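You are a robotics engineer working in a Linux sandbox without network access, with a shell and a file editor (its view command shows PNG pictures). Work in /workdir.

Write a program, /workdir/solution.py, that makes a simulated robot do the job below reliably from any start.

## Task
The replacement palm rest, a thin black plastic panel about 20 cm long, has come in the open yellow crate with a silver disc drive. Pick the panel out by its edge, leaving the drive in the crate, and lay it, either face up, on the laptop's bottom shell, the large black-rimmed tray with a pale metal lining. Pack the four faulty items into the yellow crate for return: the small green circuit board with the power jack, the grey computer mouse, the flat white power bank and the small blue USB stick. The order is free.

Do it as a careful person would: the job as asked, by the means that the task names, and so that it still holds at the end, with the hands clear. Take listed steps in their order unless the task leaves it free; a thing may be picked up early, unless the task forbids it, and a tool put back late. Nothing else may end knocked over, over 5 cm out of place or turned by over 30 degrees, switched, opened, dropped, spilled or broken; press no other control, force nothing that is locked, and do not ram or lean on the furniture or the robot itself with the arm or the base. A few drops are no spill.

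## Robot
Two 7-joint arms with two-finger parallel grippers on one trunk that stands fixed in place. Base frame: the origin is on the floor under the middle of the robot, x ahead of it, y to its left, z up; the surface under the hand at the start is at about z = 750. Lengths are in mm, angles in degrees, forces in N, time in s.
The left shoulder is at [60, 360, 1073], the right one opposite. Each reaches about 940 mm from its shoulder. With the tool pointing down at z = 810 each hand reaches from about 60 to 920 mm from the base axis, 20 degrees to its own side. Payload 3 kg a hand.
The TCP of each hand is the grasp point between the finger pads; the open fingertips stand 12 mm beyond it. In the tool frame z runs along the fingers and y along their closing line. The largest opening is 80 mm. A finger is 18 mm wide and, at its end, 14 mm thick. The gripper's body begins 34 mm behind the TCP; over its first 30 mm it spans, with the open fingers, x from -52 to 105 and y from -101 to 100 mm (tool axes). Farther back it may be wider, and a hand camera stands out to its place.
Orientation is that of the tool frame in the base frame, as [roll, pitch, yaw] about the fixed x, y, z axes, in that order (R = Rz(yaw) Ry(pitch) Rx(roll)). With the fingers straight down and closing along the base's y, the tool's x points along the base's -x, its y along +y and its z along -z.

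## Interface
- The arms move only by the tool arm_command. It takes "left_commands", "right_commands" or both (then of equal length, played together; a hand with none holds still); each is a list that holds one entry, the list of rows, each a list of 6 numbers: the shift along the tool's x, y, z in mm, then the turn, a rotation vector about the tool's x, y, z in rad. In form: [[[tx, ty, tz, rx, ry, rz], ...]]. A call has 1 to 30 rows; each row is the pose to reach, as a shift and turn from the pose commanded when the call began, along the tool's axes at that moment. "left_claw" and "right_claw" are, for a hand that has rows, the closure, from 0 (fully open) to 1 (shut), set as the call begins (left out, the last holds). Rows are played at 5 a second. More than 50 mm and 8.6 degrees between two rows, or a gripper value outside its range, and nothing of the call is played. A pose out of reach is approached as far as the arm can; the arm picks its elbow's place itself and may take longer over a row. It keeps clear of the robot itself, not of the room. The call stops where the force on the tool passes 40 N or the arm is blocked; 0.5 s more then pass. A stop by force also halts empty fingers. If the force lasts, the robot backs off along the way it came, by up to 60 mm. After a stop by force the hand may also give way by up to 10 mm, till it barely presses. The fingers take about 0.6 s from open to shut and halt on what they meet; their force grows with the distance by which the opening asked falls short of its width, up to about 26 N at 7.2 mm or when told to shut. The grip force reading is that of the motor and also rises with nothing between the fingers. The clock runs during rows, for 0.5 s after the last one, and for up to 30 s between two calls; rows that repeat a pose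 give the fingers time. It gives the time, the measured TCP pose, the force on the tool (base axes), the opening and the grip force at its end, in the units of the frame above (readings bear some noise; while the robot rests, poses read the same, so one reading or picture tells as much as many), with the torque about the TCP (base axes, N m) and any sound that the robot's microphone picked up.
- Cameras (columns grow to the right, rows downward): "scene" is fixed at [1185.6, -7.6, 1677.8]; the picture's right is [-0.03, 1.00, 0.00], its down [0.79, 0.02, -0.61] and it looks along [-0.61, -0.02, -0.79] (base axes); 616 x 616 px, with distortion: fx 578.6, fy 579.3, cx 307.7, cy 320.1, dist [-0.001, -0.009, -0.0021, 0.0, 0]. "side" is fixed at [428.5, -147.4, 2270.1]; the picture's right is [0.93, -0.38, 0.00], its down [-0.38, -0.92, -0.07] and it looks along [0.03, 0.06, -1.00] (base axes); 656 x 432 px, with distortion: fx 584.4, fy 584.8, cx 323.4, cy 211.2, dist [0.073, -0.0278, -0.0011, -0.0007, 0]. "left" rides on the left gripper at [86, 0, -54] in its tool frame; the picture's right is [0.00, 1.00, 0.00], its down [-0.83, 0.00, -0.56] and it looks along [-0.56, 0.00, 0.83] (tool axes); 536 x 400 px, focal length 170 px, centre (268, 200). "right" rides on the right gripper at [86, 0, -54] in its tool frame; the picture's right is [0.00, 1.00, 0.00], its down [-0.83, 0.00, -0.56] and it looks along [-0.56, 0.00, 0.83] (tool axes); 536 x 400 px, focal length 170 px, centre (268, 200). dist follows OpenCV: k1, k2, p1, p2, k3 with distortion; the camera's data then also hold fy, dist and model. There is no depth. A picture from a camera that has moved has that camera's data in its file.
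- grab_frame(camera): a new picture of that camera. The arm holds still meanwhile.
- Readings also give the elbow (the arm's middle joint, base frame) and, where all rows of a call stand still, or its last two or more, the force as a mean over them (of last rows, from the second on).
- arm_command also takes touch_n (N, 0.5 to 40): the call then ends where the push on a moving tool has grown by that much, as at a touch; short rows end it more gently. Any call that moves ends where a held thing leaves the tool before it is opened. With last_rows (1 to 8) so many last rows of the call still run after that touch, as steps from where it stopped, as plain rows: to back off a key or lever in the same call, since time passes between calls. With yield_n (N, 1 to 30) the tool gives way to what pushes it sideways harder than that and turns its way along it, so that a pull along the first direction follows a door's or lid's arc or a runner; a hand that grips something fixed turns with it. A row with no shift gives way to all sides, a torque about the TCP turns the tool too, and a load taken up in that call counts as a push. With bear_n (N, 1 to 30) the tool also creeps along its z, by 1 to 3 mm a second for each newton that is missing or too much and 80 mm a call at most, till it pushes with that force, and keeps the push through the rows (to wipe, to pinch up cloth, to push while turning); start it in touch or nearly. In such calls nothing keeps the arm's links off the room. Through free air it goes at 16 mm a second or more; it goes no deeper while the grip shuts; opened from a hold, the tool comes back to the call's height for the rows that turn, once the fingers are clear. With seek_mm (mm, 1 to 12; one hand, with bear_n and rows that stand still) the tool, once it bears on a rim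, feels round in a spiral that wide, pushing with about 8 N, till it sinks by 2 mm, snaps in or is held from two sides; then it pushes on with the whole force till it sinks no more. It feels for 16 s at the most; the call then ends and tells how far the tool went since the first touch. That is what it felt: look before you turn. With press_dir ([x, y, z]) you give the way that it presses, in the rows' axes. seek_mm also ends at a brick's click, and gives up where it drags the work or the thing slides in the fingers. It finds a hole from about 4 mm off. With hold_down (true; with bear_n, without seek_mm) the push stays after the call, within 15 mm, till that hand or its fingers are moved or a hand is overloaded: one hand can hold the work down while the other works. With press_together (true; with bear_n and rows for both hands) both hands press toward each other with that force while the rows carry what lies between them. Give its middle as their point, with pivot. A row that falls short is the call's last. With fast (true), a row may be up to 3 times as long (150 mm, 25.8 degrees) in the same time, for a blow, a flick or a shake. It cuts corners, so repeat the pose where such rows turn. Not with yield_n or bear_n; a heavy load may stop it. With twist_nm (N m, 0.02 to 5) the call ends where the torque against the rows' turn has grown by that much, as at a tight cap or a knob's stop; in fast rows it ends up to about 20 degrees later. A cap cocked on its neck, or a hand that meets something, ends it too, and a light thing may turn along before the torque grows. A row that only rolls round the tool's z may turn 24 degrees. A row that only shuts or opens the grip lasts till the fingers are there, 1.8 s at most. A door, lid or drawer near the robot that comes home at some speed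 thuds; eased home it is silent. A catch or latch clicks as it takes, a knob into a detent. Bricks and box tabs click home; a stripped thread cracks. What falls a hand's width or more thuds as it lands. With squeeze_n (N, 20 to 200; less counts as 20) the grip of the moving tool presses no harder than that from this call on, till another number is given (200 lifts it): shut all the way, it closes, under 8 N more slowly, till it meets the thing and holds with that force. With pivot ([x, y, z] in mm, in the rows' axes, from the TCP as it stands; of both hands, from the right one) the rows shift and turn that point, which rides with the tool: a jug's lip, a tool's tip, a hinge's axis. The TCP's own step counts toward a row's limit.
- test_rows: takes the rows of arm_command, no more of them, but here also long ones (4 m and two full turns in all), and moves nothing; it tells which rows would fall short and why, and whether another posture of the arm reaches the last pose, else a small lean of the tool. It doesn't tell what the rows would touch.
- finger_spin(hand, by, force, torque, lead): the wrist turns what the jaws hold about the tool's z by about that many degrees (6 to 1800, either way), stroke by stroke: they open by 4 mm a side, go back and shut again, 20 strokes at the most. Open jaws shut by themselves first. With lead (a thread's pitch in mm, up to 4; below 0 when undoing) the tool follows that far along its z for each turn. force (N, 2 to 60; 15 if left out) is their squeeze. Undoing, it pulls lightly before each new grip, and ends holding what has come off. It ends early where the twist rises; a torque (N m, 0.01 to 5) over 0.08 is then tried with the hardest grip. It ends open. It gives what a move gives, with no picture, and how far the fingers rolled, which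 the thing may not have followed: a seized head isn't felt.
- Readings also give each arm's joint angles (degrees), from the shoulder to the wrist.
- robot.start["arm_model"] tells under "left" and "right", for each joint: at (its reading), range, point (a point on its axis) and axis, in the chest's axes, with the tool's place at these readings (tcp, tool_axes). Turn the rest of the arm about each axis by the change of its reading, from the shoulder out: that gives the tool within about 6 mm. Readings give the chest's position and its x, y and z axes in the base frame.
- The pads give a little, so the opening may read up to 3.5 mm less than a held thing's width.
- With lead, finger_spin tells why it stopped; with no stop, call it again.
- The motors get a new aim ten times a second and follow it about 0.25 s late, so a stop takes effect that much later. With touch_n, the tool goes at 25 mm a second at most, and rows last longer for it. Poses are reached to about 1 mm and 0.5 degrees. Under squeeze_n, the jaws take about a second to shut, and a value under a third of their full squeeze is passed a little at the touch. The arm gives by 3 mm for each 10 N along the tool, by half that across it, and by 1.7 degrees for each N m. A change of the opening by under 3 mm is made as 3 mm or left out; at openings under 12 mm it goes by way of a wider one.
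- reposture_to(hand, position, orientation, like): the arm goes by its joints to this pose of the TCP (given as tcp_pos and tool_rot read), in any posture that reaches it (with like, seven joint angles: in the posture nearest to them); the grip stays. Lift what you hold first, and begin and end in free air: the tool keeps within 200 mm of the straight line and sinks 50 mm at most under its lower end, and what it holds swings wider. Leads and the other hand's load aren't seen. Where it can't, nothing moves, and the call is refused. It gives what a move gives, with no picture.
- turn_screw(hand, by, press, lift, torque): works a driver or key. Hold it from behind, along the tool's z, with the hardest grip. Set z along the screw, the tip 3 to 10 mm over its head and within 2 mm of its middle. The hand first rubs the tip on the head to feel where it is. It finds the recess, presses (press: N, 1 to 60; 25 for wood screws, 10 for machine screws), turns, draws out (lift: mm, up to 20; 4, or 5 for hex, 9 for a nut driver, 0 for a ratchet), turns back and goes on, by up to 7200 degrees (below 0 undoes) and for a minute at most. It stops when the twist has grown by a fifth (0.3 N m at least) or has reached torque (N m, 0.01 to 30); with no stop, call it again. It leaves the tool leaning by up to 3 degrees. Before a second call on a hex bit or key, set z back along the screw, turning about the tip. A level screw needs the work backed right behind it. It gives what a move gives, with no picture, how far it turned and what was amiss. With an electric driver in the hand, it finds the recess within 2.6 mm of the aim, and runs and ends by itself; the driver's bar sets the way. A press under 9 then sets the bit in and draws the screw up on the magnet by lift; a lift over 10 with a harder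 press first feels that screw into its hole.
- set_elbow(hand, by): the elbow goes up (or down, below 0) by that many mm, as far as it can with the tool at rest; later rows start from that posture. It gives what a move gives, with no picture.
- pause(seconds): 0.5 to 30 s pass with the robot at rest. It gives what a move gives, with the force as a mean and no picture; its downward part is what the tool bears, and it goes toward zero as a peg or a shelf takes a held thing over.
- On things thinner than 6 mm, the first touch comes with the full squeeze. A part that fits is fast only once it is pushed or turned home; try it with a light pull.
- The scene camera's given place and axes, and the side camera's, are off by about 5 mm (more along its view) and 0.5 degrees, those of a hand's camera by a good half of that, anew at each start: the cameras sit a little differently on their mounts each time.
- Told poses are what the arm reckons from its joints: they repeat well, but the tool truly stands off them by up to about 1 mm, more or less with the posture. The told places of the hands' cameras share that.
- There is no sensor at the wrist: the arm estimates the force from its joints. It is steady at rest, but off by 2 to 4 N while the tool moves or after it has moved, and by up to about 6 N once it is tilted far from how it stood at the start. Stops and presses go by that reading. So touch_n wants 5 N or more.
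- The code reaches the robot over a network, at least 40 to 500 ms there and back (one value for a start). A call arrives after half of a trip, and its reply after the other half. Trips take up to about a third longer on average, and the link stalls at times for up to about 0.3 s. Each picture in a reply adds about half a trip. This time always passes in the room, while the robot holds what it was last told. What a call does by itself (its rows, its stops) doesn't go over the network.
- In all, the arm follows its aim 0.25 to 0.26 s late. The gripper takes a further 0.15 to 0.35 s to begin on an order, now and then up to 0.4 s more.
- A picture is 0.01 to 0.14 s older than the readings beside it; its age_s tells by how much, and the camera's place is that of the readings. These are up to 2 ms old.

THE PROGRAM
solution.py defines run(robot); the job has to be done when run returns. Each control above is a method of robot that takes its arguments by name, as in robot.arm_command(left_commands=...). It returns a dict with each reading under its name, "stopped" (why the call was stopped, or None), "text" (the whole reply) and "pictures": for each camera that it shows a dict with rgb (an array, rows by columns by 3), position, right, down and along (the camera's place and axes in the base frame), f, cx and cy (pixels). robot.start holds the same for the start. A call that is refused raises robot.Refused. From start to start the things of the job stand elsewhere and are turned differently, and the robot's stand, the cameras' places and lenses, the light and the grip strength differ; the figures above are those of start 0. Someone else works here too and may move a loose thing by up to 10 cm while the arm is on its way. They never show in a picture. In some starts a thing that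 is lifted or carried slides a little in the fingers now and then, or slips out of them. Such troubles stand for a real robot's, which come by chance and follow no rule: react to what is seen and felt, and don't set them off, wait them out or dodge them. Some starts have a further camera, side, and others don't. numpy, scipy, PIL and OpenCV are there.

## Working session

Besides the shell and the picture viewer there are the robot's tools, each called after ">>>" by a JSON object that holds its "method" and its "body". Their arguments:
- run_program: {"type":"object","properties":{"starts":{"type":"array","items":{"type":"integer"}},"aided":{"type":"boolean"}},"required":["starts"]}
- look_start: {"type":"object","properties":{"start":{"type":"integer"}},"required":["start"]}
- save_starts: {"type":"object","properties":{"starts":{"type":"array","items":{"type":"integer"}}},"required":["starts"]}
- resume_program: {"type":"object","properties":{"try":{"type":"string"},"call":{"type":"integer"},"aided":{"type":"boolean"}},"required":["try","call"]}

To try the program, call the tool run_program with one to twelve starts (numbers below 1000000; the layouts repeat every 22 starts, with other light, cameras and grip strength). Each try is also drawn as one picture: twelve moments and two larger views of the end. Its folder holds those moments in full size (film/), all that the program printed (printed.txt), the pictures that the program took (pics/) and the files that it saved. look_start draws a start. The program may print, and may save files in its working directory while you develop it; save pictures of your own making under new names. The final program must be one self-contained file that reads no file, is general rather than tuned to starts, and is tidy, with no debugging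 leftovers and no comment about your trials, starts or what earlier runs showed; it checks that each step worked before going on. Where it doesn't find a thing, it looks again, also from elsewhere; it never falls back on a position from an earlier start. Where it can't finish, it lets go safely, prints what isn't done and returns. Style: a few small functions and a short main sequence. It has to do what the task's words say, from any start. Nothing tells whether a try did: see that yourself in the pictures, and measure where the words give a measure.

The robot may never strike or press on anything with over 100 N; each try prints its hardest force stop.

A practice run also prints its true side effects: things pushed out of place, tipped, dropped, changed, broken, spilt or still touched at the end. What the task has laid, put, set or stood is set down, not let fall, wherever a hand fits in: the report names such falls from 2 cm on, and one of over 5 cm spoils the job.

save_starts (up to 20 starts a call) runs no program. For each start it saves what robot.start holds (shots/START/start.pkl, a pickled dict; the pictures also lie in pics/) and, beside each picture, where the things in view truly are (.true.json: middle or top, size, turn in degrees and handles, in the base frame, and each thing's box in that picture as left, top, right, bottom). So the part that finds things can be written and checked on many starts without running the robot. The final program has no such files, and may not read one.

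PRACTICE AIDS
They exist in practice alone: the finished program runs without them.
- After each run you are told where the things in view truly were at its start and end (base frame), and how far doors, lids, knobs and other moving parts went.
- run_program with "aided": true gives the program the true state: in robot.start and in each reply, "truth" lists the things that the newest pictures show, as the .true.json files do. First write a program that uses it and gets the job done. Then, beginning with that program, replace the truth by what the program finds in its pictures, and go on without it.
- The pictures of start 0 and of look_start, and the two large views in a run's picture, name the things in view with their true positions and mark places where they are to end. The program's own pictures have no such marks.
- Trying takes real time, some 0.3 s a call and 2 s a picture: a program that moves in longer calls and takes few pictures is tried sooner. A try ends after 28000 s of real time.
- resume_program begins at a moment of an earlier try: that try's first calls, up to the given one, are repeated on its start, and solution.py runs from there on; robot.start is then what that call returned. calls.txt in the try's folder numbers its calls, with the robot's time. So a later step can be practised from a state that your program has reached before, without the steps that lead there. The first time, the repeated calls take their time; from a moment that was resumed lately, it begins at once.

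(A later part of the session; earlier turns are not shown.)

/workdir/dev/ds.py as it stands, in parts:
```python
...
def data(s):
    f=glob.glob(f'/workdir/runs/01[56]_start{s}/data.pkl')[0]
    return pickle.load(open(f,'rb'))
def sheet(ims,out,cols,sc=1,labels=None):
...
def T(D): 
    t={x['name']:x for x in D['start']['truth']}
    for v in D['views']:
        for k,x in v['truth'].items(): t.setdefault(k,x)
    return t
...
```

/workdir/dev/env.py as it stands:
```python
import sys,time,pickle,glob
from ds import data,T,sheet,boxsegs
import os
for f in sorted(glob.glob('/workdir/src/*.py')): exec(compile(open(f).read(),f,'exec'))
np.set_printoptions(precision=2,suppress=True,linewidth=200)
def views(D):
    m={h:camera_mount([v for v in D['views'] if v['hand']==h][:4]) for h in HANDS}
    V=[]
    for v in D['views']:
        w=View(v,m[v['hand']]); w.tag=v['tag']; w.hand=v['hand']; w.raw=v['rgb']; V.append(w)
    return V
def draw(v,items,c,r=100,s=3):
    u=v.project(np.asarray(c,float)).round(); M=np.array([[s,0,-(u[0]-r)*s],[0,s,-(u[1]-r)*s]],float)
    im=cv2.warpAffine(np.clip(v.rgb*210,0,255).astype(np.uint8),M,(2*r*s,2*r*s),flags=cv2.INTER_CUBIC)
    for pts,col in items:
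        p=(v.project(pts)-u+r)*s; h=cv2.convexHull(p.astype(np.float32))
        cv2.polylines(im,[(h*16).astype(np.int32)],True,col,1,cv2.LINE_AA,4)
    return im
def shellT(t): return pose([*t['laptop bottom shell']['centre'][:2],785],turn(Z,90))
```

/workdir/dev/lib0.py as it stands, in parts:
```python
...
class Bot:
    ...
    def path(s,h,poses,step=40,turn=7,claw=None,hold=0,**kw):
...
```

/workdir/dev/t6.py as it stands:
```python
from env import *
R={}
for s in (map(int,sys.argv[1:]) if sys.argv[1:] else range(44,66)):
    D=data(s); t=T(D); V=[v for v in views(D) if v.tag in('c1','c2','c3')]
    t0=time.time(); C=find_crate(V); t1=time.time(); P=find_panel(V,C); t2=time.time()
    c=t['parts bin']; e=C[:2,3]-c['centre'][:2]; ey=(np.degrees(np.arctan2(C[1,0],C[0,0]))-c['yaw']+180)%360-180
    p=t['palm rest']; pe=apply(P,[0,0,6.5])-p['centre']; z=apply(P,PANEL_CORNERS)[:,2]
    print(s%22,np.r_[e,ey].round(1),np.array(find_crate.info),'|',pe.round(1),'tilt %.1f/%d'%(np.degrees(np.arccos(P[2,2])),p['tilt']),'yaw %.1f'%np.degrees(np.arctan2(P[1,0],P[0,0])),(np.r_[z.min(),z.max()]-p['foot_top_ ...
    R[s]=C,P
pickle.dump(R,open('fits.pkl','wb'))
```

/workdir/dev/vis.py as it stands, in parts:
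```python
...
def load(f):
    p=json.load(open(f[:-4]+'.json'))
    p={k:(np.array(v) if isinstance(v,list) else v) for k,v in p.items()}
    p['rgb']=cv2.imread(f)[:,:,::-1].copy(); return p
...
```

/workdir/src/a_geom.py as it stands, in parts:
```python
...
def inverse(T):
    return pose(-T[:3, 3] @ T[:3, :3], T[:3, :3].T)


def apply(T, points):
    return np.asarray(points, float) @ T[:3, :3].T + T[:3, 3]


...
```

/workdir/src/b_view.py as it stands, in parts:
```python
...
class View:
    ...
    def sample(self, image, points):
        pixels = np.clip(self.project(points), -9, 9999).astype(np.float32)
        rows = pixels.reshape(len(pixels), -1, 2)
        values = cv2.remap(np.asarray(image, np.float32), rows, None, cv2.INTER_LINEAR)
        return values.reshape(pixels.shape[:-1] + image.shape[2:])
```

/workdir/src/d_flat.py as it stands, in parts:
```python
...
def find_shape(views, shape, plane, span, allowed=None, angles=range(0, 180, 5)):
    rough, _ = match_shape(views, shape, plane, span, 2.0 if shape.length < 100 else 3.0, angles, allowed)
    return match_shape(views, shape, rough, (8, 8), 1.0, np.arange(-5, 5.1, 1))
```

```bash
cd /workdir; cat solution.py | sed -n 60,140p; cat dev/t6.txt; cat dev/t9.py; cd dev; python -c "
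from ds import *
D=data(44); import pprint
for t in D['start']['truth']: print(t)
print(D['start'].keys())
print(D['start']['arm_model'])
"
```

```text
    def fk(s,q):
        R=np.eye(3); t=np.zeros(3); P=[];A=[]
        for p,a,d in zip(s.pt,s.ax,q-s.at):
            P.append(R@p+t); A.append(R@a); Q=axis_rot(a,d); t=t+R@(p-Q@p); R=R@Q
        return R@s.p+t,R@s.R,np.array(P),np.array(A)
    def ik(s,p,R,q,n=60):
        q=q.copy(); mid=(s.lo+s.hi)/2; half=(s.hi-s.lo)/2
        for i in range(n):
            t,Q,P,A=s.fk(q); e=np.r_[(p-t)/300,Rot.from_matrix(R@Q.T).as_rotvec()]
            J=np.vstack([np.cross(A,t-P).T/300,A.T]); Ji=J.T@np.linalg.inv(J@J.T+1e-3*np.eye(6))
            d=Ji@e
            if i<n-8: d+=(np.eye(7)-Ji@J)@(-0.3*((q-mid)/half)**5)
            q=np.clip(q+d*min(1,0.4/max(abs(d).max(),1e-9)),s.lo,s.hi)
        return q,np.linalg.norm(e)<0.005,np.degrees(np.minimum(q-s.lo,s.hi-q).min())
    def sols(s,p,R,k=12):
        rs=np.random.RandomState(0); out=[]
        for i in range(k):
            q=s.at.copy()
            if i: q+=rs.uniform(-1,1,7)*[.8,.5,.8,.3,2,1,2.5]
            q,ok,m=s.ik(p,R,np.clip(q,s.lo,s.hi))
            if ok and all(abs(q-o[0]).max()>.3 for o in out): out.append((q,m,s.fk(q)[2][4][2]))
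        return out
def run(robot):
    b=Bot(robot); T=b.truth(); D={'start':{k:v for k,v in robot.start.items() if k!='pictures'},'views':[]}
    b.say=lambda h,tag='': (print('STOP',tag,b.last['stopped'][:60]) if b.last['stopped'] else None)
    def snap(h,tag):
        p=dict(b.shot(h)); p.update(hand=h,tag=tag,tool=b.pose(h),truth=b.truth(b.seen)); D['views'].append(p)
    C=np.array(T['parts bin']['centre']); C[2]=850
    for h,o,s in (('right','left',-1),('left','right',1)):
        b.move(o,[400,-s*480,1130],down(0))
        b.look(h,[450,s*290,750],450,84,0); snap(h,'over')
        b.look(h,C,320,66,s*10); snap(h,'c1')
        b.look(h,C,320,80,-s*50); snap(h,'c2')
        b.look(h,C,340,56,-s*95); snap(h,'c3')
        if s<0:
            S=np.array(T['laptop bottom shell']['centre']); b.look(h,S,380,62,15); snap(h,'shell')
        for n in (['computer mouse'] if s<0 else ['usb stick','power jack board','power bank']):
            c=np.array(T[n]['centre']); b.look(h,c,290,76,0); snap(h,n)
    pickle.dump(D,open('data.pkl','wb'))
0 [ 0.6  0.1 -0.6] [ 0.23 27.35 16.75  0.  ] | [ 0.7 -0.1  0.5] tilt 0.0/0 yaw -0.2 [0. 0.] 0.77 [62.8  62.78 62.78] 14 0.8 1.8
1 [-0.8  0.   0.6] [ 0.38 27.42 20.06  4.  ] | [-0.3  0.1 -1.3] tilt 48.9/48 yaw 10.1 [ 6.  -4.7] 0.56 [45.21 44.47 37.41] 22 0.8 1.7
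2 [ 0.1 -0.9  0.1] [ 0.28 23.01 15.91  0.  ] | [-0.7 -1.2  0.5] tilt nan/0 yaw -0.1 [0. 0.] 0.78 [56.44 56.43 56.43] 0 0.8 1.7
3 [-0.9  0.6  0.3] [ 0.29 27.77 19.81  4.  ] | [-1.8  1.5  0.5] tilt 0.0/0 yaw 0.1 [0. 0.] 0.75 [53.69 53.65 53.64] 1 0.7 1.7
4 [ 2.   0.1 -0.2] [ 0.28 25.74 15.92  2.  ] | [ 1.  -0.2  0.5] tilt 0.0/0 yaw -0.2 [0. 0.] 0.74 [61.84 61.8  61.8 ] 3 0.8 1.7
5 [-1.5 -0.3  0.8] [ 0.2  19.12 14.25  2.  ] | [-0.4  0.3  0.5] tilt nan/0 yaw 0.0 [0. 0.] 0.74 [59.83 59.83 59.83] 0 0.8 1.7
6 [ 0.5 -0.2 -0.6] [ 0.13 19.3  10.34  0.  ] | [-0.2 -0.1  0.5] tilt nan/0 yaw -0.2 [0. 0.] 0.78 [64.03 64.02 64.02] 1 0.7 1.6
7 [ 0.2  0.5 -0.5] [ 0.21 18.39 12.32  4.  ] | [-0.9 -0.1  0.5] tilt nan/0 yaw 0.1 [0. 0.] 0.74 [64.94 64.93 64.93] 0 0.7 1.6
8 [-0.7 -2.   1. ] [ 0.21 16.1  12.74  4.  ] | [-0.1 -0.3  0.5] tilt 0.0/0 yaw -0.1 [0. 0.] 0.75 [59.5  59.49 59.49] 1 0.7 1.6
9 [-0.6  1.3  0.1] [ 0.11 21.69 12.9   2.  ] | [-1.1  0.3  0.5] tilt nan/0 yaw 0.2 [0. 0.] 0.84 [63.08 63.07 63.07] 4 0.7 1.6
10 [-2.   0.6 -0.7] [ 0.42 36.84 23.25  4.  ] | [ 1.   0.  -3.8] tilt 84.9/84 yaw 20.3 [-4.  -3.7] 0.23 [21.23 21.2  21.19] 32 0.7 1.6
11 [-0.7  0.3 -0.2] [ 0.3  28.19 18.58  2.  ] | [-1.   2.1 -0.3] tilt 55.4/54 yaw 1.1 [-1.   0.2] 0.42 [53.02 52.93 52.9 ] 22 0.8 1.8
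12 [-1.7  1.  -0.1] [ 0.36 31.3  19.88  2.  ] | [-1.4  3.3 -0.6] tilt 62.9/62 yaw 4.8 [-1.1 -0.1] 0.34 [37.57 36.32 35.11] 30 0.8 1.6
13 [-2.2 -1.6 -0.2] [ 0.16 19.15 15.07  2.  ] | [-0.8 -1.5  0.5] tilt 0.0/0 yaw -0.3 [0. 0.] 0.79 [57.76 57.74 57.74] 30 0.7 1.7
14 [-0.5  0.1 -0. ] [ 0.21 22.5  14.89  4.  ] | [-0.3  0.1  0.5] tilt nan/0 yaw -0.1 [0. 0.] 0.82 [64.08 64.07 64.06] 1 0.8 1.6
15 [2.1 0.7 0. ] [ 0.39 34.06 19.98  0.  ] | [-3.8 -0.2  1.9] tilt 58.0/63 yaw -0.5 [ 4.8 -2.5] 0.43 [28.8  28.8  28.07] 8 0.8 1.7
16 [ 1.3  0.6 -0.3] [ 0.37 32.3  15.8   4.  ] | [ 2.3  0.8 -2.7] tilt 64.3/63 yaw 13.0 [-3.3 -1.2] 0.54 [32.21 32.13 30.17] 6 0.8 1.7
17 [-2.1  1.1  0.2] [ 0.21 22.55 14.05  0.  ] | [-2.2  0.9  0.5] tilt 0.0/0 yaw 0.1 [0. 0.] 0.80 [61.83 61.81 61.73] 22 0.9 1.8
18 [-0.  -0.9  0.4] [ 0.21 21.75 12.97  4.  ] | [-0.1 -0.8  0.5] tilt 0.0/0 yaw -0.2 [0. 0.] 0.71 [54.94 54.94 54.88] 6 0.8 1.7
19 [-0.4 -0.3 -0.1] [ 0.32 27.95 14.    4.  ] | [0.1 0.1 0.5] tilt 68.3/67 yaw -9.3 [-0.2  0.3] 0.50 [34.52 34.49 31.13] 22 0.8 1.8
20 [ 0.3 -0.3  0.5] [ 0.13 17.93 12.33  4.  ] | [-0.4 -0.2  0.5] tilt nan/0 yaw 0.1 [0. 0.] 0.80 [64.6 64.6 64.6] 0 0.8 1.9
21 [-0.8  0.3 -0.2] [ 0.19 19.71  9.47  4.  ] | [-1.7  0.3  0.5] tilt nan/0 yaw -0.0 [0. 0.] 0.76 [64.26 64.26 64.24] 22 0.8 1.6
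from env import *
N={STICK:'usb stick',BOARD:'power jack board',BANK:'power bank',MOUSE:'computer mouse',SHELL:'laptop bottom shell'}
def err(P,o,sh):
    y=np.degrees(np.arctan2(P[1,0],P[0,0]))-o['yaw']-(90 if sh in(BANK,MOUSE) else 0)
    e=(P[:3,3]-o['centre'])@P[:3,:3]
    return '%4.0f%4.0f%4.0f'%(e[0],e[1],(y+90)%180-90)
for s in (map(int,sys.argv[1:]) if sys.argv[1:] else range(44,66)):
    D=data(s); t=T(D); V=views(D); o=[]; t0=time.time()
    for sh,n in N.items():
        W=[v for v in V if v.tag in('over','c1','c2')]
        if sh is SHELL: P,sc=find_shape([v for v in V if v.tag=='shell'],sh,pose([780,0,750]),(200,200),None,range(60,121,3)); o.append('%s %.2f'%(err(P,t[n],sh),sc)); continue
        P,sc=find_shape(W,sh,pose([480,0,750]),(300,680))
        _,s2=match_shape(W,sh,pose([480,0,750]),(300,680),2.0 if sh.length<100 else 3.0,range(0,180,5),lambda c:np.linalg.norm(c[...,:2]-t[n]['centre'][:2],axis=2)>50)
        Q,s3=find_shape([v for v in V if v.tag==n],sh,pose([*t[n]['centre'][:2],750]),(130,130))
        o.append('%s %.2f/%.2f %s %.2f'%('ok' if np.linalg.norm(P[:2,3]-t[n]['centre'][:2])<12 else 'XX',sc,s2,err(Q,t[n],sh),s3))
    print('%2d'%(s%22),' | '.join(o),'%.0f'%(time.time()-t0),flush=True)
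{'name': 'palm rest', 'centre': [460.0, -50.0, 881.0], 'size': [178.0, 204.0, 13.0], 'yaw': 180.0, 'tilt': 0, 'foot_top_z': [875.0, 888.0]}
{'name': 'laptop bottom shell', 'centre': [831.0, -17.0, 775.0], 'size': [337.0, 237.0, 19.0], 'yaw': 90.0, 'tilt': 0, 'foot_top_z': [766.0, 785.0]}
{'name': 'power bank', 'centre': [554.0, 332.0, 758.0], 'size': [68.0, 140.0, 16.0], 'yaw': -73.0, 'tilt': 0, 'foot_top_z': [750.0, 766.0]}
{'name': 'parts bin', 'centre': [524.0, -16.0, 812.0], 'size': [150.0, 235.0, 125.0], 'yaw': -130.0, 'tilt': 0, 'foot_top_z': [750.0, 875.0], 'handles': [[437.0, 58.0, 815.0]]}
{'name': 'power jack board', 'centre': [392.0, 188.0, 757.0], 'size': [60.0, 40.0, 15.0], 'yaw': 86.0, 'tilt': 0, 'foot_top_z': [750.0, 765.0]}
{'name': 'computer mouse', 'centre': [456.0, -447.0, 769.0], 'size': [63.0, 112.0, 38.0], 'yaw': -24.0, 'tilt': 0, 'foot_top_z': [750.0, 788.0]}
{'name': 'usb stick', 'centre': [561.0, 195.0, 754.0], 'size': [58.0, 18.0, 9.0], 'yaw': 17.0, 'tilt': 0, 'foot_top_z': [750.0, 759.0]}
{'name': 'disc drive tray', 'centre': [452.0, -69.0, 889.0], 'handles': [[464.0, -123.0, 892.0]], 'moves': 'slides', 'axis': [0.12, -0.99, 0.0], 'now': 0.0, 'shut_open': [0.0, 95.0]}
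{'name': 'disc drive', 'centre': [456.0, -58.0, 890.0], 'size': [128.0, 126.0, 13.0], 'yaw': -173.0, 'tilt': 0, 'foot_top_z': [884.0, 897.0]}
{'name': 'soldering iron cord', 'centre': [832.0, -277.0, 777.0], 'corners': [[662.0, -288.0, 753.0], [715.0, -471.0, 848.0], [1091.0, -264.0, 758.0], [1029.0, -169.0, 769.0]], 'top_z': 872.0}
{'name': 'tweezers leg', 'centre': [652.0, 253.0, 754.0], 'moves': 'turns', 'axis': [0.0, 0.0, -1.0], 'pivot': [655.0, 200.0, 754.0], 'now': -0.0, 'shut_open': [0.0, 6.0]}
{'name': 'tweezers', 'centre': [658.0, 256.0, 754.0], 'size': [128.0, 8.0, 8.0], 'yaw': 90.0, 'tilt': 0, 'foot_top_z': [750.0, 758.0]}
{'name': 'soldering iron plug', 'centre': [715.0, -470.0, 807.0], 'size': [34.0, 22.0, 62.0], 'yaw': 90.0, 'tilt': 0, 'foot_top_z': [776.0, 838.0]}
{'name': 'steel parts dish', 'centre': [730.0, 300.0, 759.0], 'size': [110.0, 75.0, 18.0], 'yaw': 86.0, 'tilt': 0, 'foot_top_z': [750.0, 768.0]}
{'name': 'laptop display', 'centre': [846.0, -31.0, 758.0], 'size': [337.0, 248.0, 16.0], 'yaw': 90.0, 'tilt': 0, 'foot_top_z': [750.0, 766.0]}
{'name': 'display hinge rail', 'centre': [891.0, -215.0, 754.0], 'size': [260.0, 16.0, 8.0], 'yaw': 177.0, 'tilt': 0, 'foot_top_z': [750.0, 758.0]}
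dict_keys(['stopped', 'text', 'time', 'left_tcp_pos', 'left_tool_rot', 'left_contact_force', 'left_wrist_torque', 'left_gripper_width', 'left_finger_force', 'left_joint angles', 'left_elbow', 'right_tcp_pos', 'right_tool_rot', 'right_contact_force', 'right_wrist_torque', 'right_gripper_width', 'right_finger_force', 'right_joint angles', 'right_elbow', 'chest position', 'chest axes', 'truth', 'arm_model'])
{'left': {'at': [3.68, -2.0, 6.72, 108.22, 0.26, 73.78, 10.34], 'range': [[-164.0, 164.0], [-99.0, 99.0], [-164.0, 164.0], [6.0, 174.0], [-164.0, 164.0], [-33.0, 179.0], [-209.0, 119.0]], 'point': [[60.0, 360.0, 0.0], [60.0, 360.0, 0.0], [49.0, 360.7, 315.8], [130.1, 345.8, 318.7], [515.4, 275.3, 290.5], [515.4, 275.3, 290.5], [602.0, 259.5, 183.5]], 'axis': [[0.0, 0.0, -1.0], [0.0642, 0.9979, 0.0], [0.0348, -0.0022, -0.9994], [0.1804, 0.9836, 0.0041], [-0.9446, 0.1721, 0.2795], [0.1792, 0.9838, -0.0002], [0.0002, 0.0002, 1.0]], 'slides': [False, False, False, False, False, False, False], 'tcp': [602.0, 259.5, 83.5], 'tool_axes': [[-1.0, -0.0003, 0.0002], [-0.0003, 1.0, -0.0002], [-0.0002, -0.0002, -1.0]]}, 'right': {'at': [10.27, 11.44, 4.68, 96.07, -0.98, 72.5, 15.28], 'range': [[-164.0, 164.0], [-99.0, 99.0], [-164.0, 164.0], [6.0, 174.0], [-164.0, 164.0], [-33.0, 179.0], [-209.0, 119.0]], 'point': [[60.0, -360.0, 0.0], [60.0, -360.0, 0.0], [121.7, -348.8, 309.7], [199.8, -327.8, 293.4], [577.6, -227.0, 256.8], [577.6, -227.0, 256.8], [662.6, -204.0, 149.9]], 'axis': [[0.0, 0.0, 1.0], [-0.1783, 0.984, 0.0], [0.1952, 0.0354, 0.9801], [-0.2564, 0.9664, 0.0162], [0.9207, 0.2493, -0.3002], [-0.2614, 0.9652, -0.0001], [0.0006, 0.0, -1.0]], 'slides': [False, False, False, False, False, False, False], 'tcp': [662.7, -204.0, 49.9], 'tool_axes': [[-1.0, 0.0023, -0.0006], [0.0023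, 1.0, 0.0], [0.0006, 0.0, -1.0]]}}
```

View /workdir/start0/pics/000_scene.png

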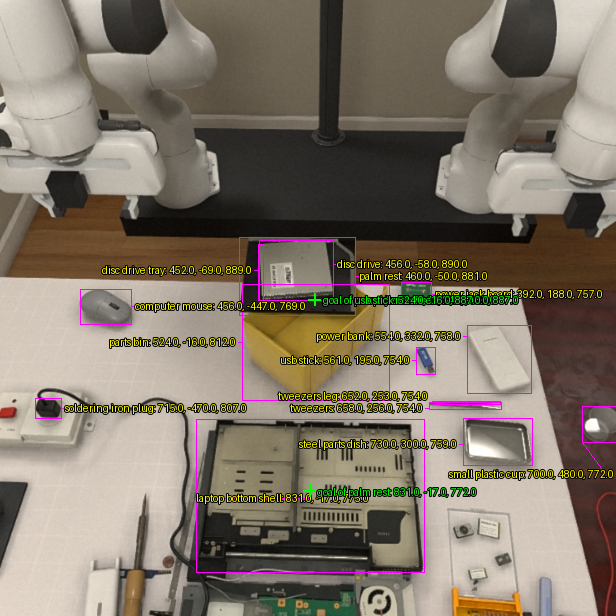

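```bash
cd /workdir/dev && cat > t10.py <<'E'
from env import *
F=pickle.load(open('fits.pkl','rb')); print(len(F))
for s in range(44,66):
    D=data(s); t=T(D); C,P=F[s]
    L=inverse(C)@P; d=t['disc drive']; dl=apply(inverse(C),d['centre']); dp=apply(inverse(P),d['centre'])
    print('%2d'%(s%22),'C',C[:2,3].round(),'%4.0f'%np.degrees(np.arctan2(C[1,0],C[0,0])),'P',L[:3,3].round(),'x',L[:3,0].round(2),'z',L[:3,2].round(2),'drive',dl.round(),dp.round(),d['tilt'],'shell',t['laptop bottom shell']['centre'][:2])
E
python t10.py
python - <<'E'
import sys; sys.path.insert(0,'/workdir/dev')
from ds import *
import glob
ims=[]
for s in range(22):
    im=cv2.imread(f'/workdir/shots/{s}/pics/000_scene.png') if glob.glob(f'/workdir/shots/{s}/pics/000_scene.png') else None
    if im is None: print(s,glob.glob(f'/workdir/shots/{s}/*'),glob.glob(f'/workdir/shots/{s}/pics/*')); break
    ims.append(im[170:520,40:600,::-1])
if ims: sheet(ims[:12],'l1',3,0.9,list(range(12))); sheet(ims[12:],'l2',3,0.9,list(range(12,22)))
E
```

```text
22
 0 C [525. -16.] -131 P [ 68. -26. 125.] x [-0.65  0.76 -0.  ] z [-0.  0.  1.] drive [ 77. -25. 140.] [-5. -8. 15.] 0 shell [831.0, -17.0]
 1 C [ 399. -101.]  -70 P [-113.    1.   80.] x [0.16 0.97 0.18] z [-0.75  0.    0.66] drive [-267.   19.    6.] [-20. 157.  67.] 0 shell [731.0, 33.0]
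 2 C [ 394. -113.]  118 P [ 71.   2. 125.] x [-0.47 -0.88  0.  ] z [-0. -0.  1.] drive [ 66.   8. 140.] [-3. -7. 15.] 0 shell [731.0, -17.0]
 3 C [517. -40.]   -4 P [-65.  88. 125.] x [ 1.    0.07 -0.  ] z [-0. -0.  1.] drive [-66.  78. 140.] [ -2. -10.  15.] 0 shell [831.0, 83.0]
 4 C [442. -77.] -163 P [ 70. -49. 125.] x [-0.96  0.29 -0.  ] z [-0.  0.  1.] drive [ 77. -43. 140.] [-5. -8. 15.] 0 shell [731.0, -17.0]
 5 C [ 405. -104.]   36 P [ -4.  71. 125.] x [ 0.81 -0.59  0.  ] z [-0. -0.  1.] drive [-12.  66. 140.] [-4. -8. 15.] 0 shell [731.0, -17.0]
 6 C [455.  16.] -100 P [ 23. -42. 125.] x [-0.16  0.99 -0.  ] z [0. 0. 1.] drive [ 32. -44. 140.] [-4. -8. 15.] 0 shell [781.0, 33.0]
 7 C [ 298. -130.]   -2 P [  7.  81. 125.] x [1.   0.04 0.  ] z [-0.  0.  1.] drive [  5.  73. 140.] [-3. -8. 15.] 0 shell [681.0, -17.0]
 8 C [ 399. -122.]   44 P [ 22.  79. 125.] x [ 0.72 -0.7   0.  ] z [-0.  0.  1.] drive [ 13.  76. 140.] [-4. -8. 15.] 0 shell [731.0, -17.0]
 9 C [ 444. -105.] -177 P [-18. -54. 125.] x [-1.    0.05  0.  ] z [-0. -0.  1.] drive [-14. -46. 140.] [-3. -8. 15.] 0 shell [831.0, -17.0]
10 C [546.  53.] -179 P [73. 90. 85.] x [-0.08 -0.03  1.  ] z [0.96 0.25 0.09] drive [151. 129.   6.] [-86. -17.  78.] 0 shell [831.0, -17.0]
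11 C [325. -76.]  -89 P [-46. -15.  87.] x [-0.01  1.   -0.01] z [0.82 0.01 0.57] drive [ 4. -8. 58.] [  6. -53.  25.] 48 shell [681.0, 33.0]
12 C [423. -74.]   95 P [58.  6. 93.] x [-0. -1.  0.] z [-0.89  0.    0.45] drive [22.  7. 66.] [ -1. -41.  20.] 62 shell [781.0, 33.0]
13 C [378.  -8.]  118 P [-30.  37. 125.] x [-0.47 -0.88 -0.  ] z [ 0. -0.  1.] drive [-34.  43. 140.] [-3. -7. 15.] 0 shell [731.0, -17.0]
14 C [446. -38.]  124 P [ 52.   8. 125.] x [-0.56 -0.83  0.  ] z [-0.  0.  1.] drive [ 47.  16. 140.] [-4. -8. 15.] 0 shell [781.0, 33.0]
15 C [ 437. -190.]  179 P [105. -90.  80.] x [-0.53 -0.    0.85] z [ 0.85 -0.01  0.53] drive [129. -79.  59.] [-31. -11.   9.] 62 shell [731.0, -67.0]
16 C [491.   8.]   13 P [-97. -29.  77.] x [0.43 0.   0.9 ] z [-0.9  -0.    0.43] drive [-143.  -33.   54.] [-40.  -4.  32.] 52 shell [781.0, -17.0]
17 C [379. -56.]   26 P [-38. -29. 125.] x [ 0.9  -0.44 -0.  ] z [-0.  0.  1.] drive [-44. -37. 140.] [-2. -9. 15.] 0 shell [731.0, -67.0]
18 C [475. -34.]   62 P [-45.  50. 125.] x [ 0.46 -0.89 -0.  ] z [ 0. -0.  1.] drive [-53.  50. 140.] [-4. -7. 15.] 0 shell [781.0, -17.0]
19 C [597. -26.]   -9 P [-92.  -3.  82.] x [ 0.37 -0.    0.93] z [-0.93 -0.    0.37] drive [-118.  -22.   61.] [-29. -18.  16.] 67 shell [881.0, 33.0]
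20 C [ 405. -120.]    2 P [  7.  70. 125.] x [ 1.   -0.04 -0.  ] z [-0. -0.  1.] drive [  3.  62. 140.] [-4. -8. 15.] 0 shell [781.0, -17.0]
21 C [ 411. -129.]  -88 P [-31. -52. 125.] x [ 0.03  1.   -0.  ] z [0. 0. 1.] drive [-22. -55. 140.] [-2. -8. 15.] 0 shell [731.0, -67.0]
```

View /workdir/v/l1.png

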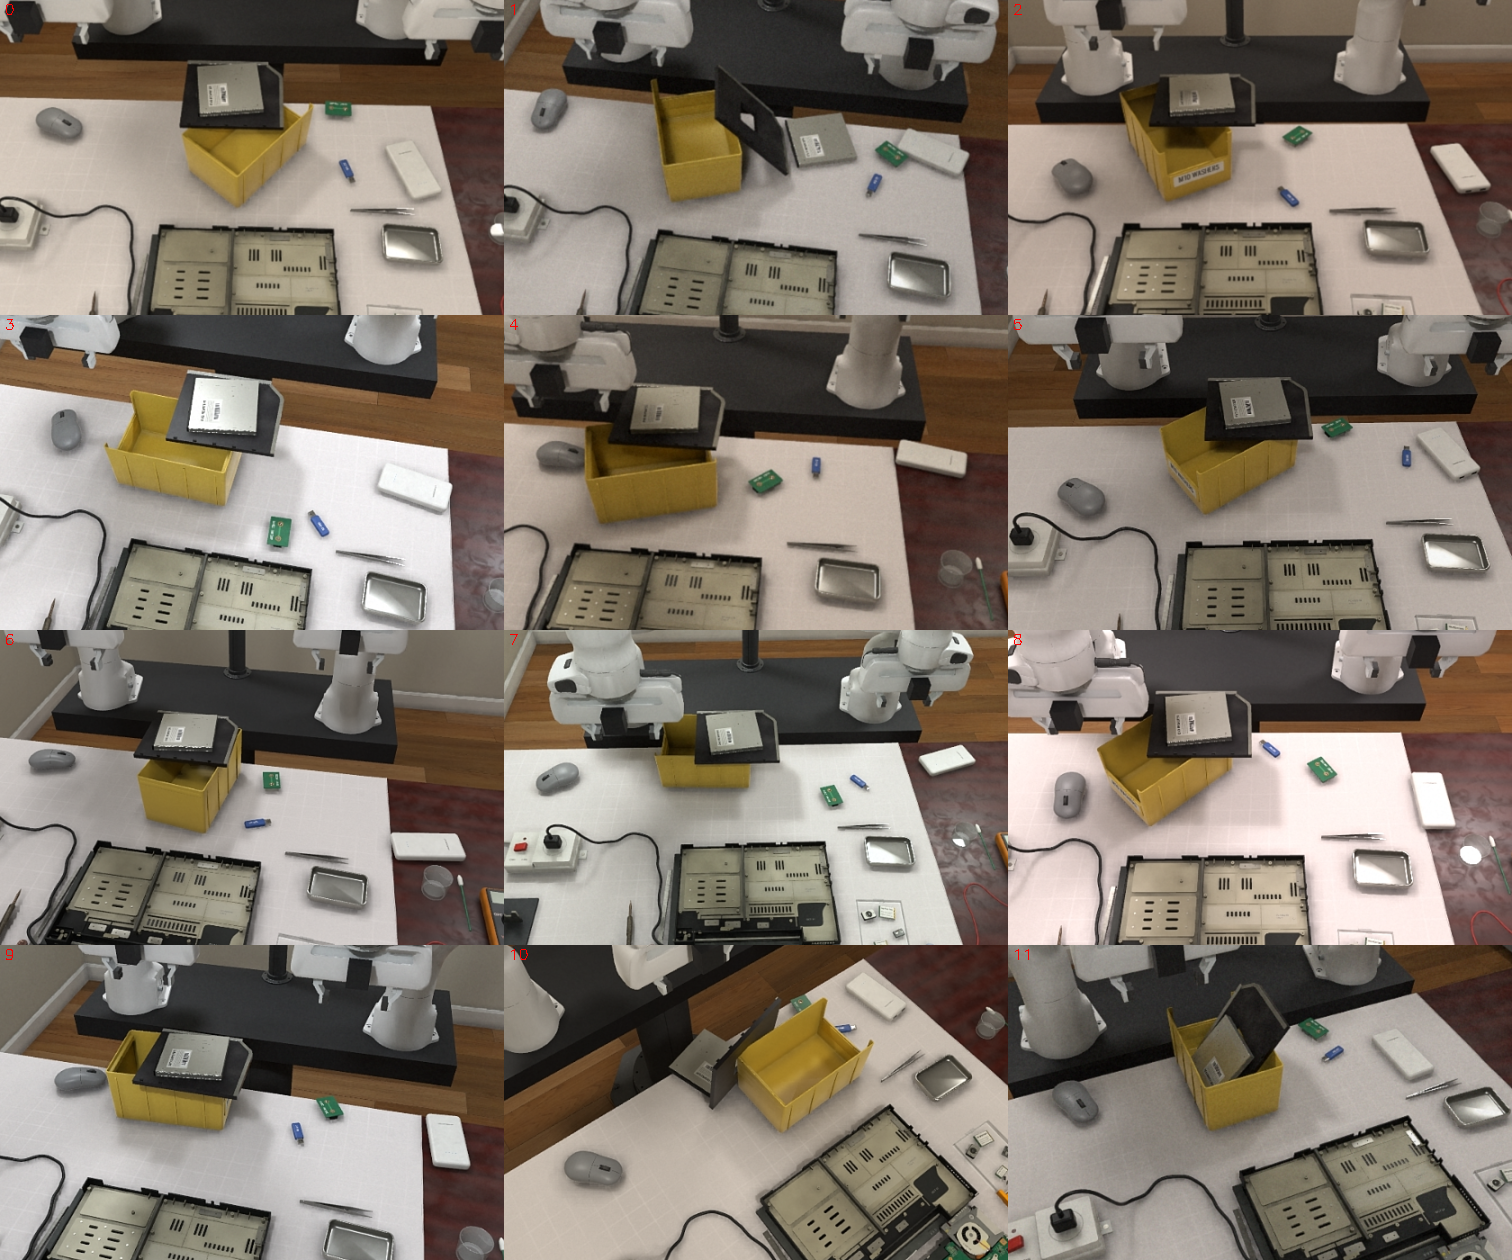

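View /workdir/v/l2.png

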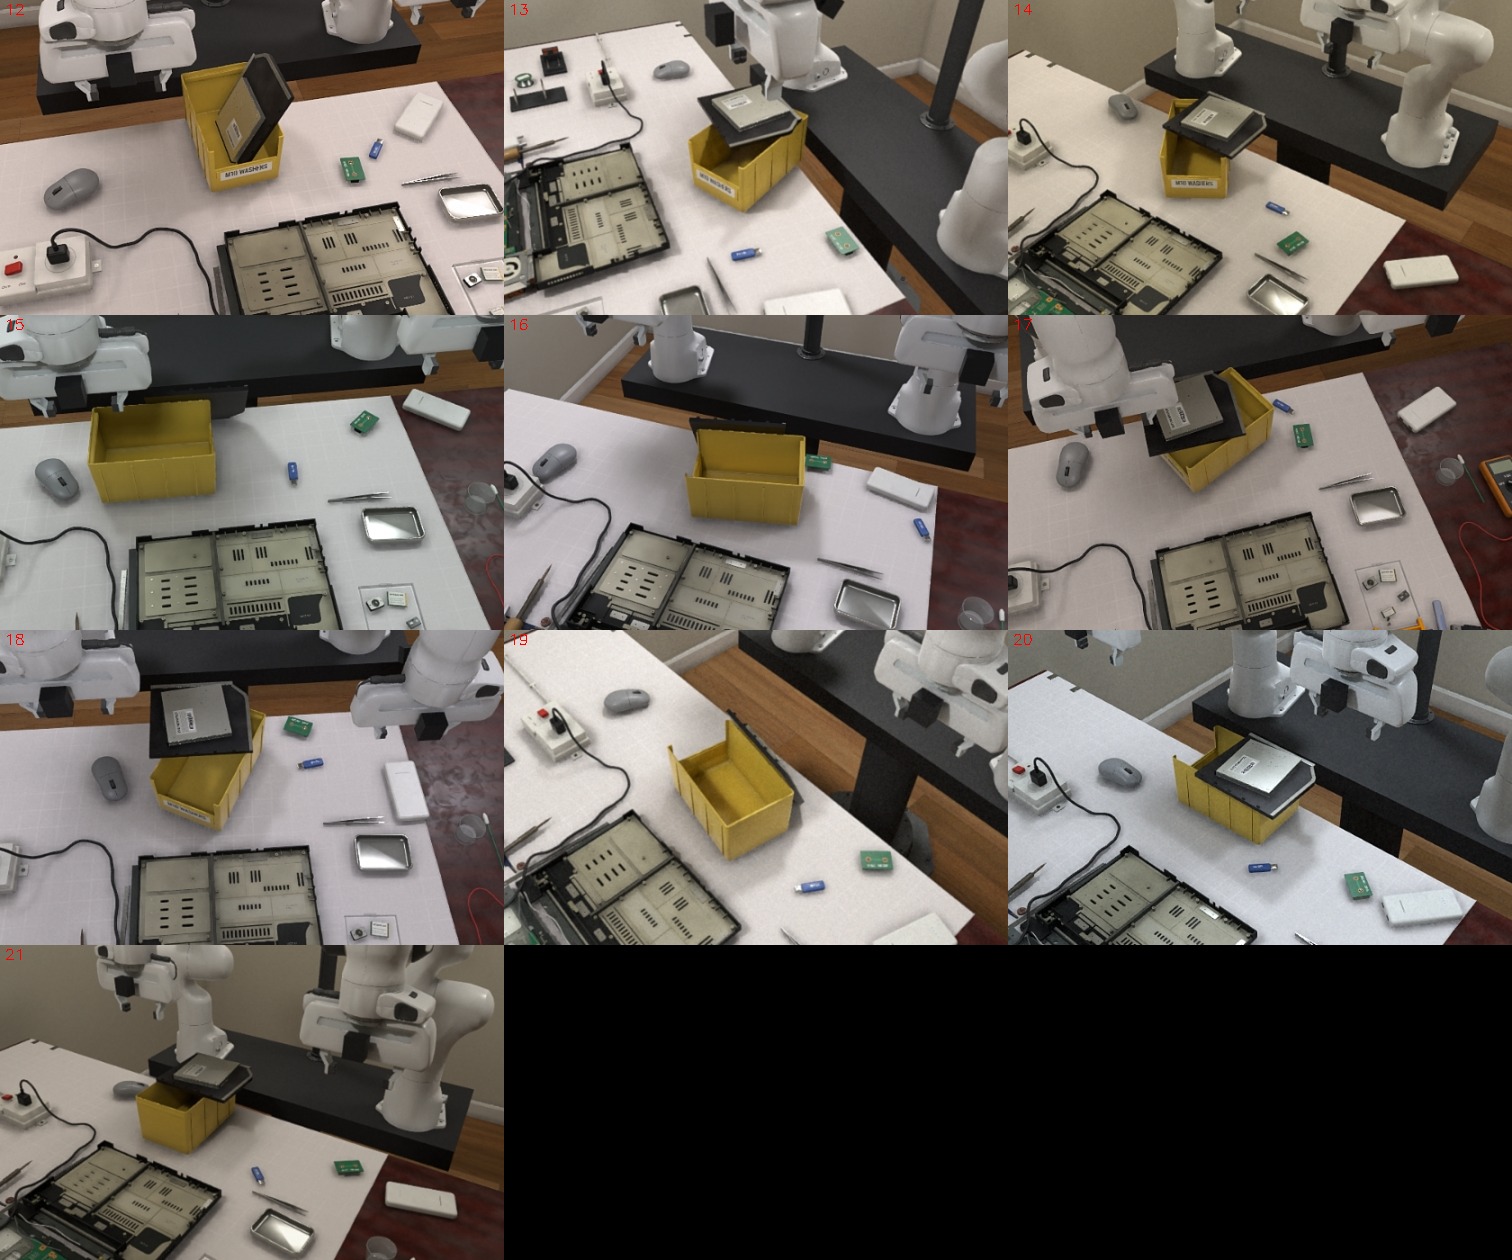

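```bash
cd /workdir && cat > src/a_geom.py <<'E'
"""Lay the palm rest on the laptop shell and pack the four faulty items into the crate.

Lengths are in mm and angles in degrees, in the robot's base frame unless stated otherwise.
A pose is a 4 x 4 matrix; the geometry works on single poses and on arrays of them alike.
"""
import itertools
from dataclasses import dataclass, field

import cv2
import numpy as np
from numpy.linalg import inv, norm
from scipy import ndimage
from scipy.spatial.transform import Rotation

X, Y, Z = np.eye(3)
TABLE = 750.0


class Setback(Exception):
    """A step did not work."""


# ---------------------------------------------------------------- geometry

def unit(v):
    return v / norm(v, axis=-1, keepdims=True)


def grid(*axes):
    return np.stack(np.meshgrid(*axes, indexing='ij'), -1).astype(float)


def combinations(*axes):
    """All combinations of the given values, as one array for each of them."""
    return grid(*axes).reshape(-1, len(axes)).T


def turn(axis, angle):
    vectors = np.radians(angle)[..., None] * axis
    return Rotation.from_rotvec(vectors.reshape(-1, 3)).as_matrix().reshape(*vectors.shape, 3)


def pose(position=(0, 0, 0), axes=np.eye(3)):
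    T = np.zeros((*np.broadcast_shapes(np.shape(position)[:-1], np.shape(axes)[:-2]), 4, 4))
    T[..., :3, :3], T[..., :3, 3], T[..., 3, 3] = axes, position, 1
    return T


def shift(x=0, y=0, z=0):
    return pose(np.stack(np.broadcast_arrays(x, y, z), -1))


def spin(axis, angle):
    return pose(axes=turn(axis, angle))


def raised(T, height):
    """The pose moved straight up to that height, unless it is there already."""
    return shift(z=np.maximum(height - T[..., 2, 3], 0)) @ T


def apply(T, points):
    points = np.asarray(points, float)
    return points @ T[..., :3, :3].swapaxes(-1, -2) + (T[:3, 3] if T.ndim == 2 else T[..., None, :3, 3])


def nudge(step):
    """The pose of a shift and a rotation vector, six numbers in mm and degrees."""
    return pose(step[..., :3], turn(step[..., 3:], 1))


def offset(A, B):
    """The shift and rotation vector that lead from A to B, in A's axes."""
    D = inv(A) @ B
    turns = Rotation.from_matrix(D[..., :3, :3].reshape(-1, 3, 3)).as_rotvec(degrees=True)
    return np.concatenate([D[..., :3, 3], turns.reshape(D.shape[:-2] + (3,))], -1)


def blend(A, B, count):
    """That many even steps from A to B, along a new axis."""
    return A[..., None, :, :] @ nudge(offset(A, B)[..., None, :] * np.arange(1, count + 1)[:, None] / count)


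def path_through(keys, step, angle):
    """The poses on the way through the key poses, at most step mm and angle degrees apart."""
    legs = [keys[0][None]]
    for A, B in zip(keys, keys[1:]):
        legs.append(blend(A, B, int(max(norm(offset(A, B).reshape(2, 3), axis=1) / [step, angle])) + 1))
    return np.concatenate(legs)


def block(low, high, frame=np.eye(4)):
    """A solid between two corners in a frame: the pose of its middle, and its half sizes."""
    return frame @ pose(np.add(low, high) / 2), abs(np.subtract(high, low)) / 2


def clearance(poses, parts, solids):
    """For each pose of a body made of blocks along its axes, its least gap to the solids (by separating axes)."""
    middles, halves = np.array([T[:3, 3] for T, _ in parts]), np.array([half for _, half in parts])
    back, least = inv(poses), np.full(poses.shape[:-2], 50.0)
    for T, half in solids:
        beyond = abs(apply(inv(T), poses[..., :3, 3])) - half
        near = norm(beyond.clip(0), axis=-1) < norm(abs(middles) + halves, axis=1).max() + least
        local = back[near] @ T
        sides = local[:, :3, :3].swapaxes(1, 2)
        crossed = np.cross(np.eye(3)[:, None], sides[:, None]).reshape(-1, 9, 3)
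        axes = unit(np.concatenate([0 * sides + np.eye(3), sides, crossed], 1) + 1e-9)
        gaps = abs(axes @ (local[:, :3, 3:] - middles.T)) - abs(axes) @ halves.T - abs(axes @ local[:, :3, :3]) @ half[:, None]
        least[near] = np.minimum(least[near], gaps.max(1).min(1))
    return least
E
sed -i 's/inverse(/inv(/g; s/np\.linalg\.norm(/norm(/g' src/b_view.py src/c_find.py src/d_flat.py dev/t*.py
sed -i 's/^def views(D):/HANDS=("left","right"); inverse=inv\ndef views(D):/' dev/env.py
cd dev; python - <<'E'
from env import *
import scipy; print(scipy.__version__)
T=nudge(np.random.randn(5000,6)*30)
for f in (lambda:inv(T),lambda:offset(T,T[::-1]),lambda:nudge(np.random.randn(5000,6)),lambda:T@T):
    t=time.time(); f(); print(time.time()-t)
E
python t6.py 44 45 55 ; python t6.py > t6.txt; tail -3 t6.txt
```

```text
1.16.1
0.0019965171813964844
0.006316423416137695
0.0011627674102783203
0.0003063678741455078
0 [ 0.6  0.1 -0.6] [ 0.23 27.35 16.75  0.  ] | [ 0.7 -0.1  0.5] tilt nan/0 yaw -0.2 [0. 0.] 0.77 [62.8  62.78 62.78] 14 0.8 1.8
1 [-0.8  0.   0.6] [ 0.38 27.42 20.06  4.  ] | [-0.3  0.1 -1.3] tilt 48.9/48 yaw 10.1 [ 6.  -4.7] 0.56 [45.21 44.47 37.41] 22 0.8 1.7
11 [-0.7  0.3 -0.2] [ 0.3  28.19 18.58  2.  ] | [-1.   2.1 -0.3] tilt 55.4/54 yaw 1.1 [-1.   0.2] 0.42 [53.02 52.93 52.9 ] 22 0.7 1.8
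19 [-0.4 -0.3 -0.1] [ 0.32 27.95 14.    4.  ] | [0.1 0.1 0.5] tilt 68.3/67 yaw -9.3 [-0.2  0.3] 0.50 [34.52 34.49 31.13] 22 0.9 2.0
20 [ 0.3 -0.3  0.5] [ 0.13 17.93 12.33  4.  ] | [-0.4 -0.2  0.5] tilt nan/0 yaw 0.1 [0. 0.] 0.80 [64.6 64.6 64.6] 0 0.9 2.0
21 [-0.8  0.3 -0.2] [ 0.19 19.71  9.47  4.  ] | [-1.7  0.3  0.5] tilt nan/0 yaw -0.0 [0. 0.] 0.76 [64.26 64.26 64.24] 22 0.8 1.9/workdir/dev/t6.py:8: RuntimeWarning: invalid value encountered in arccos
  print(s%22,np.r_[e,ey].round(1),np.array(find_crate.info),'|',pe.round(1),'tilt %.1f/%d'%(np.degrees(np.arccos(P[2,2])),p['tilt']),'yaw %.1f'%np.degrees(np.arctan2(P[1,0],P[0,0])),(np.r_[z.min(),z.max()]-p['foot_top_z']).round(1),'%.2f'%find_panel.info[0],*find_panel.info[1:],'%.1f %.1f'%(t1-t0,t2-t1))
/workdir/dev/t6.py:8: RuntimeWarning: invalid value encountered in arccos
  print(s%22,np.r_[e,ey].round(1),np.array(find_crate.info),'|',pe.round(1),'tilt %.1f/%d'%(np.degrees(np.arccos(P[2,2])),p['tilt']),'yaw %.1f'%np.degrees(np.arctan2(P[1,0],P[0,0])),(np.r_[z.min(),z.max()]-p['foot_top_z']).round(1),'%.2f'%find_panel.info[0],*find_panel.info[1:],'%.1f %.1f'%(t1-t0,t2-t1))
```

```bash
cd /workdir/dev && python - <<'E'
import json,numpy as np
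c=json.load(open('/workdir/start0/pics/000_scene.json')); print(c.keys())
p=np.array(c['position']); 
for u,v,z in ((328,137,740),(322,137,740),(336,137,740),(190,185,740),(470,185,740),(160,185,740),(222,185,740)):
    r=np.array(c['along'])+np.array(c['right'])*(u-c['cx'])/c['f']+np.array(c['down'])*(v-c['cy'])/c['f']
    print(u,v,p+r*(z-p[2])/r[2])
E
cat > t11.py <<'E'
from env import *
F=pickle.load(open('fits.pkl','rb'))
ims=[]
for s in range(44,66):
    D=data(s); t=T(D); V=[v for v in views(D) if v.tag in('c1','c2','c3')]; C,P=F[s]; d=t['disc drive']
    if P[2,2]>.99:
        Q,sc=find_shape(V,DRIVE,P@shift(z=9),(50,50),None,range(0,90,3))
        print(s%22,(Q[:2,3]-d['centre'][:2]).round(1),(np.degrees(np.arctan2(Q[1,0],Q[0,0]))-d['yaw']+45)%90-45,round(sc,2))
    if s%22 in (1,10,16,11):
        cells=apply(P,grid(np.arange(-110,110,.5),np.arange(-120,120,.5),[0 if s%22==1 else 9])[:,:,0])
        k=np.argsort([-abs(unit(v.eye-P[:3,3])@P[:3,2]) for v in V])[:2]
        ims+=[V[i].sample(np.sqrt(V[i].rgb),cells)*255 for i in k]
sheet(ims,'o',4)
E
python t11.py
```

```text
dict_keys(['position', 'right', 'down', 'along', 'f', 'cx', 'cy', 'fy', 'dist', 'model', 'age_s'])
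328 137 [-167.31269239    6.52441611  740.        ]
322 137 [-166.82142344   -9.73463408  740.        ]
336 137 [-167.96771765   28.2031497   740.        ]
190 185 [  43.78737307 -336.42486513  740.        ]
470 185 [ 22.6544737  362.99013203 740.        ]
160 185 [  46.05161229 -411.36218625  740.        ]
222 185 [  41.37218457 -256.49172259  740.        ]
0 [ 1.5 -0.1] -0.2171589741195703 0.94
2 [ 0.  -0.2] -0.14949445994915322 0.88
3 [-0.8  0.5] 0.11045876511599317 0.92
4 [ 1.8 -0.2] -0.19645140020608665 0.95
5 [0.5 0.3] 0.019708235623653536 0.94
6 [ 0.6 -0.1] -0.21793703035240242 0.94
7 [ 0.  -0.1] 0.08194757485506443 0.96
8 [ 0.8 -0.3] -0.08865414590616183 0.92
9 [0.  1.3] 0.18531239987487425 0.95
13 [ 0.2 -0.5] -0.32135130161515235 0.93
14 [0.6 0.1] -0.14959094729221079 0.95
17 [-1.3  0.9] 0.06953581986616086 0.93
18 [ 0.8 -0.8] -0.15935386354408365 0.92
20 [ 0.5 -0.2] 0.0913202980124197 0.95
21 [-0.8  0.3] -0.0168919748238352 0.95
```

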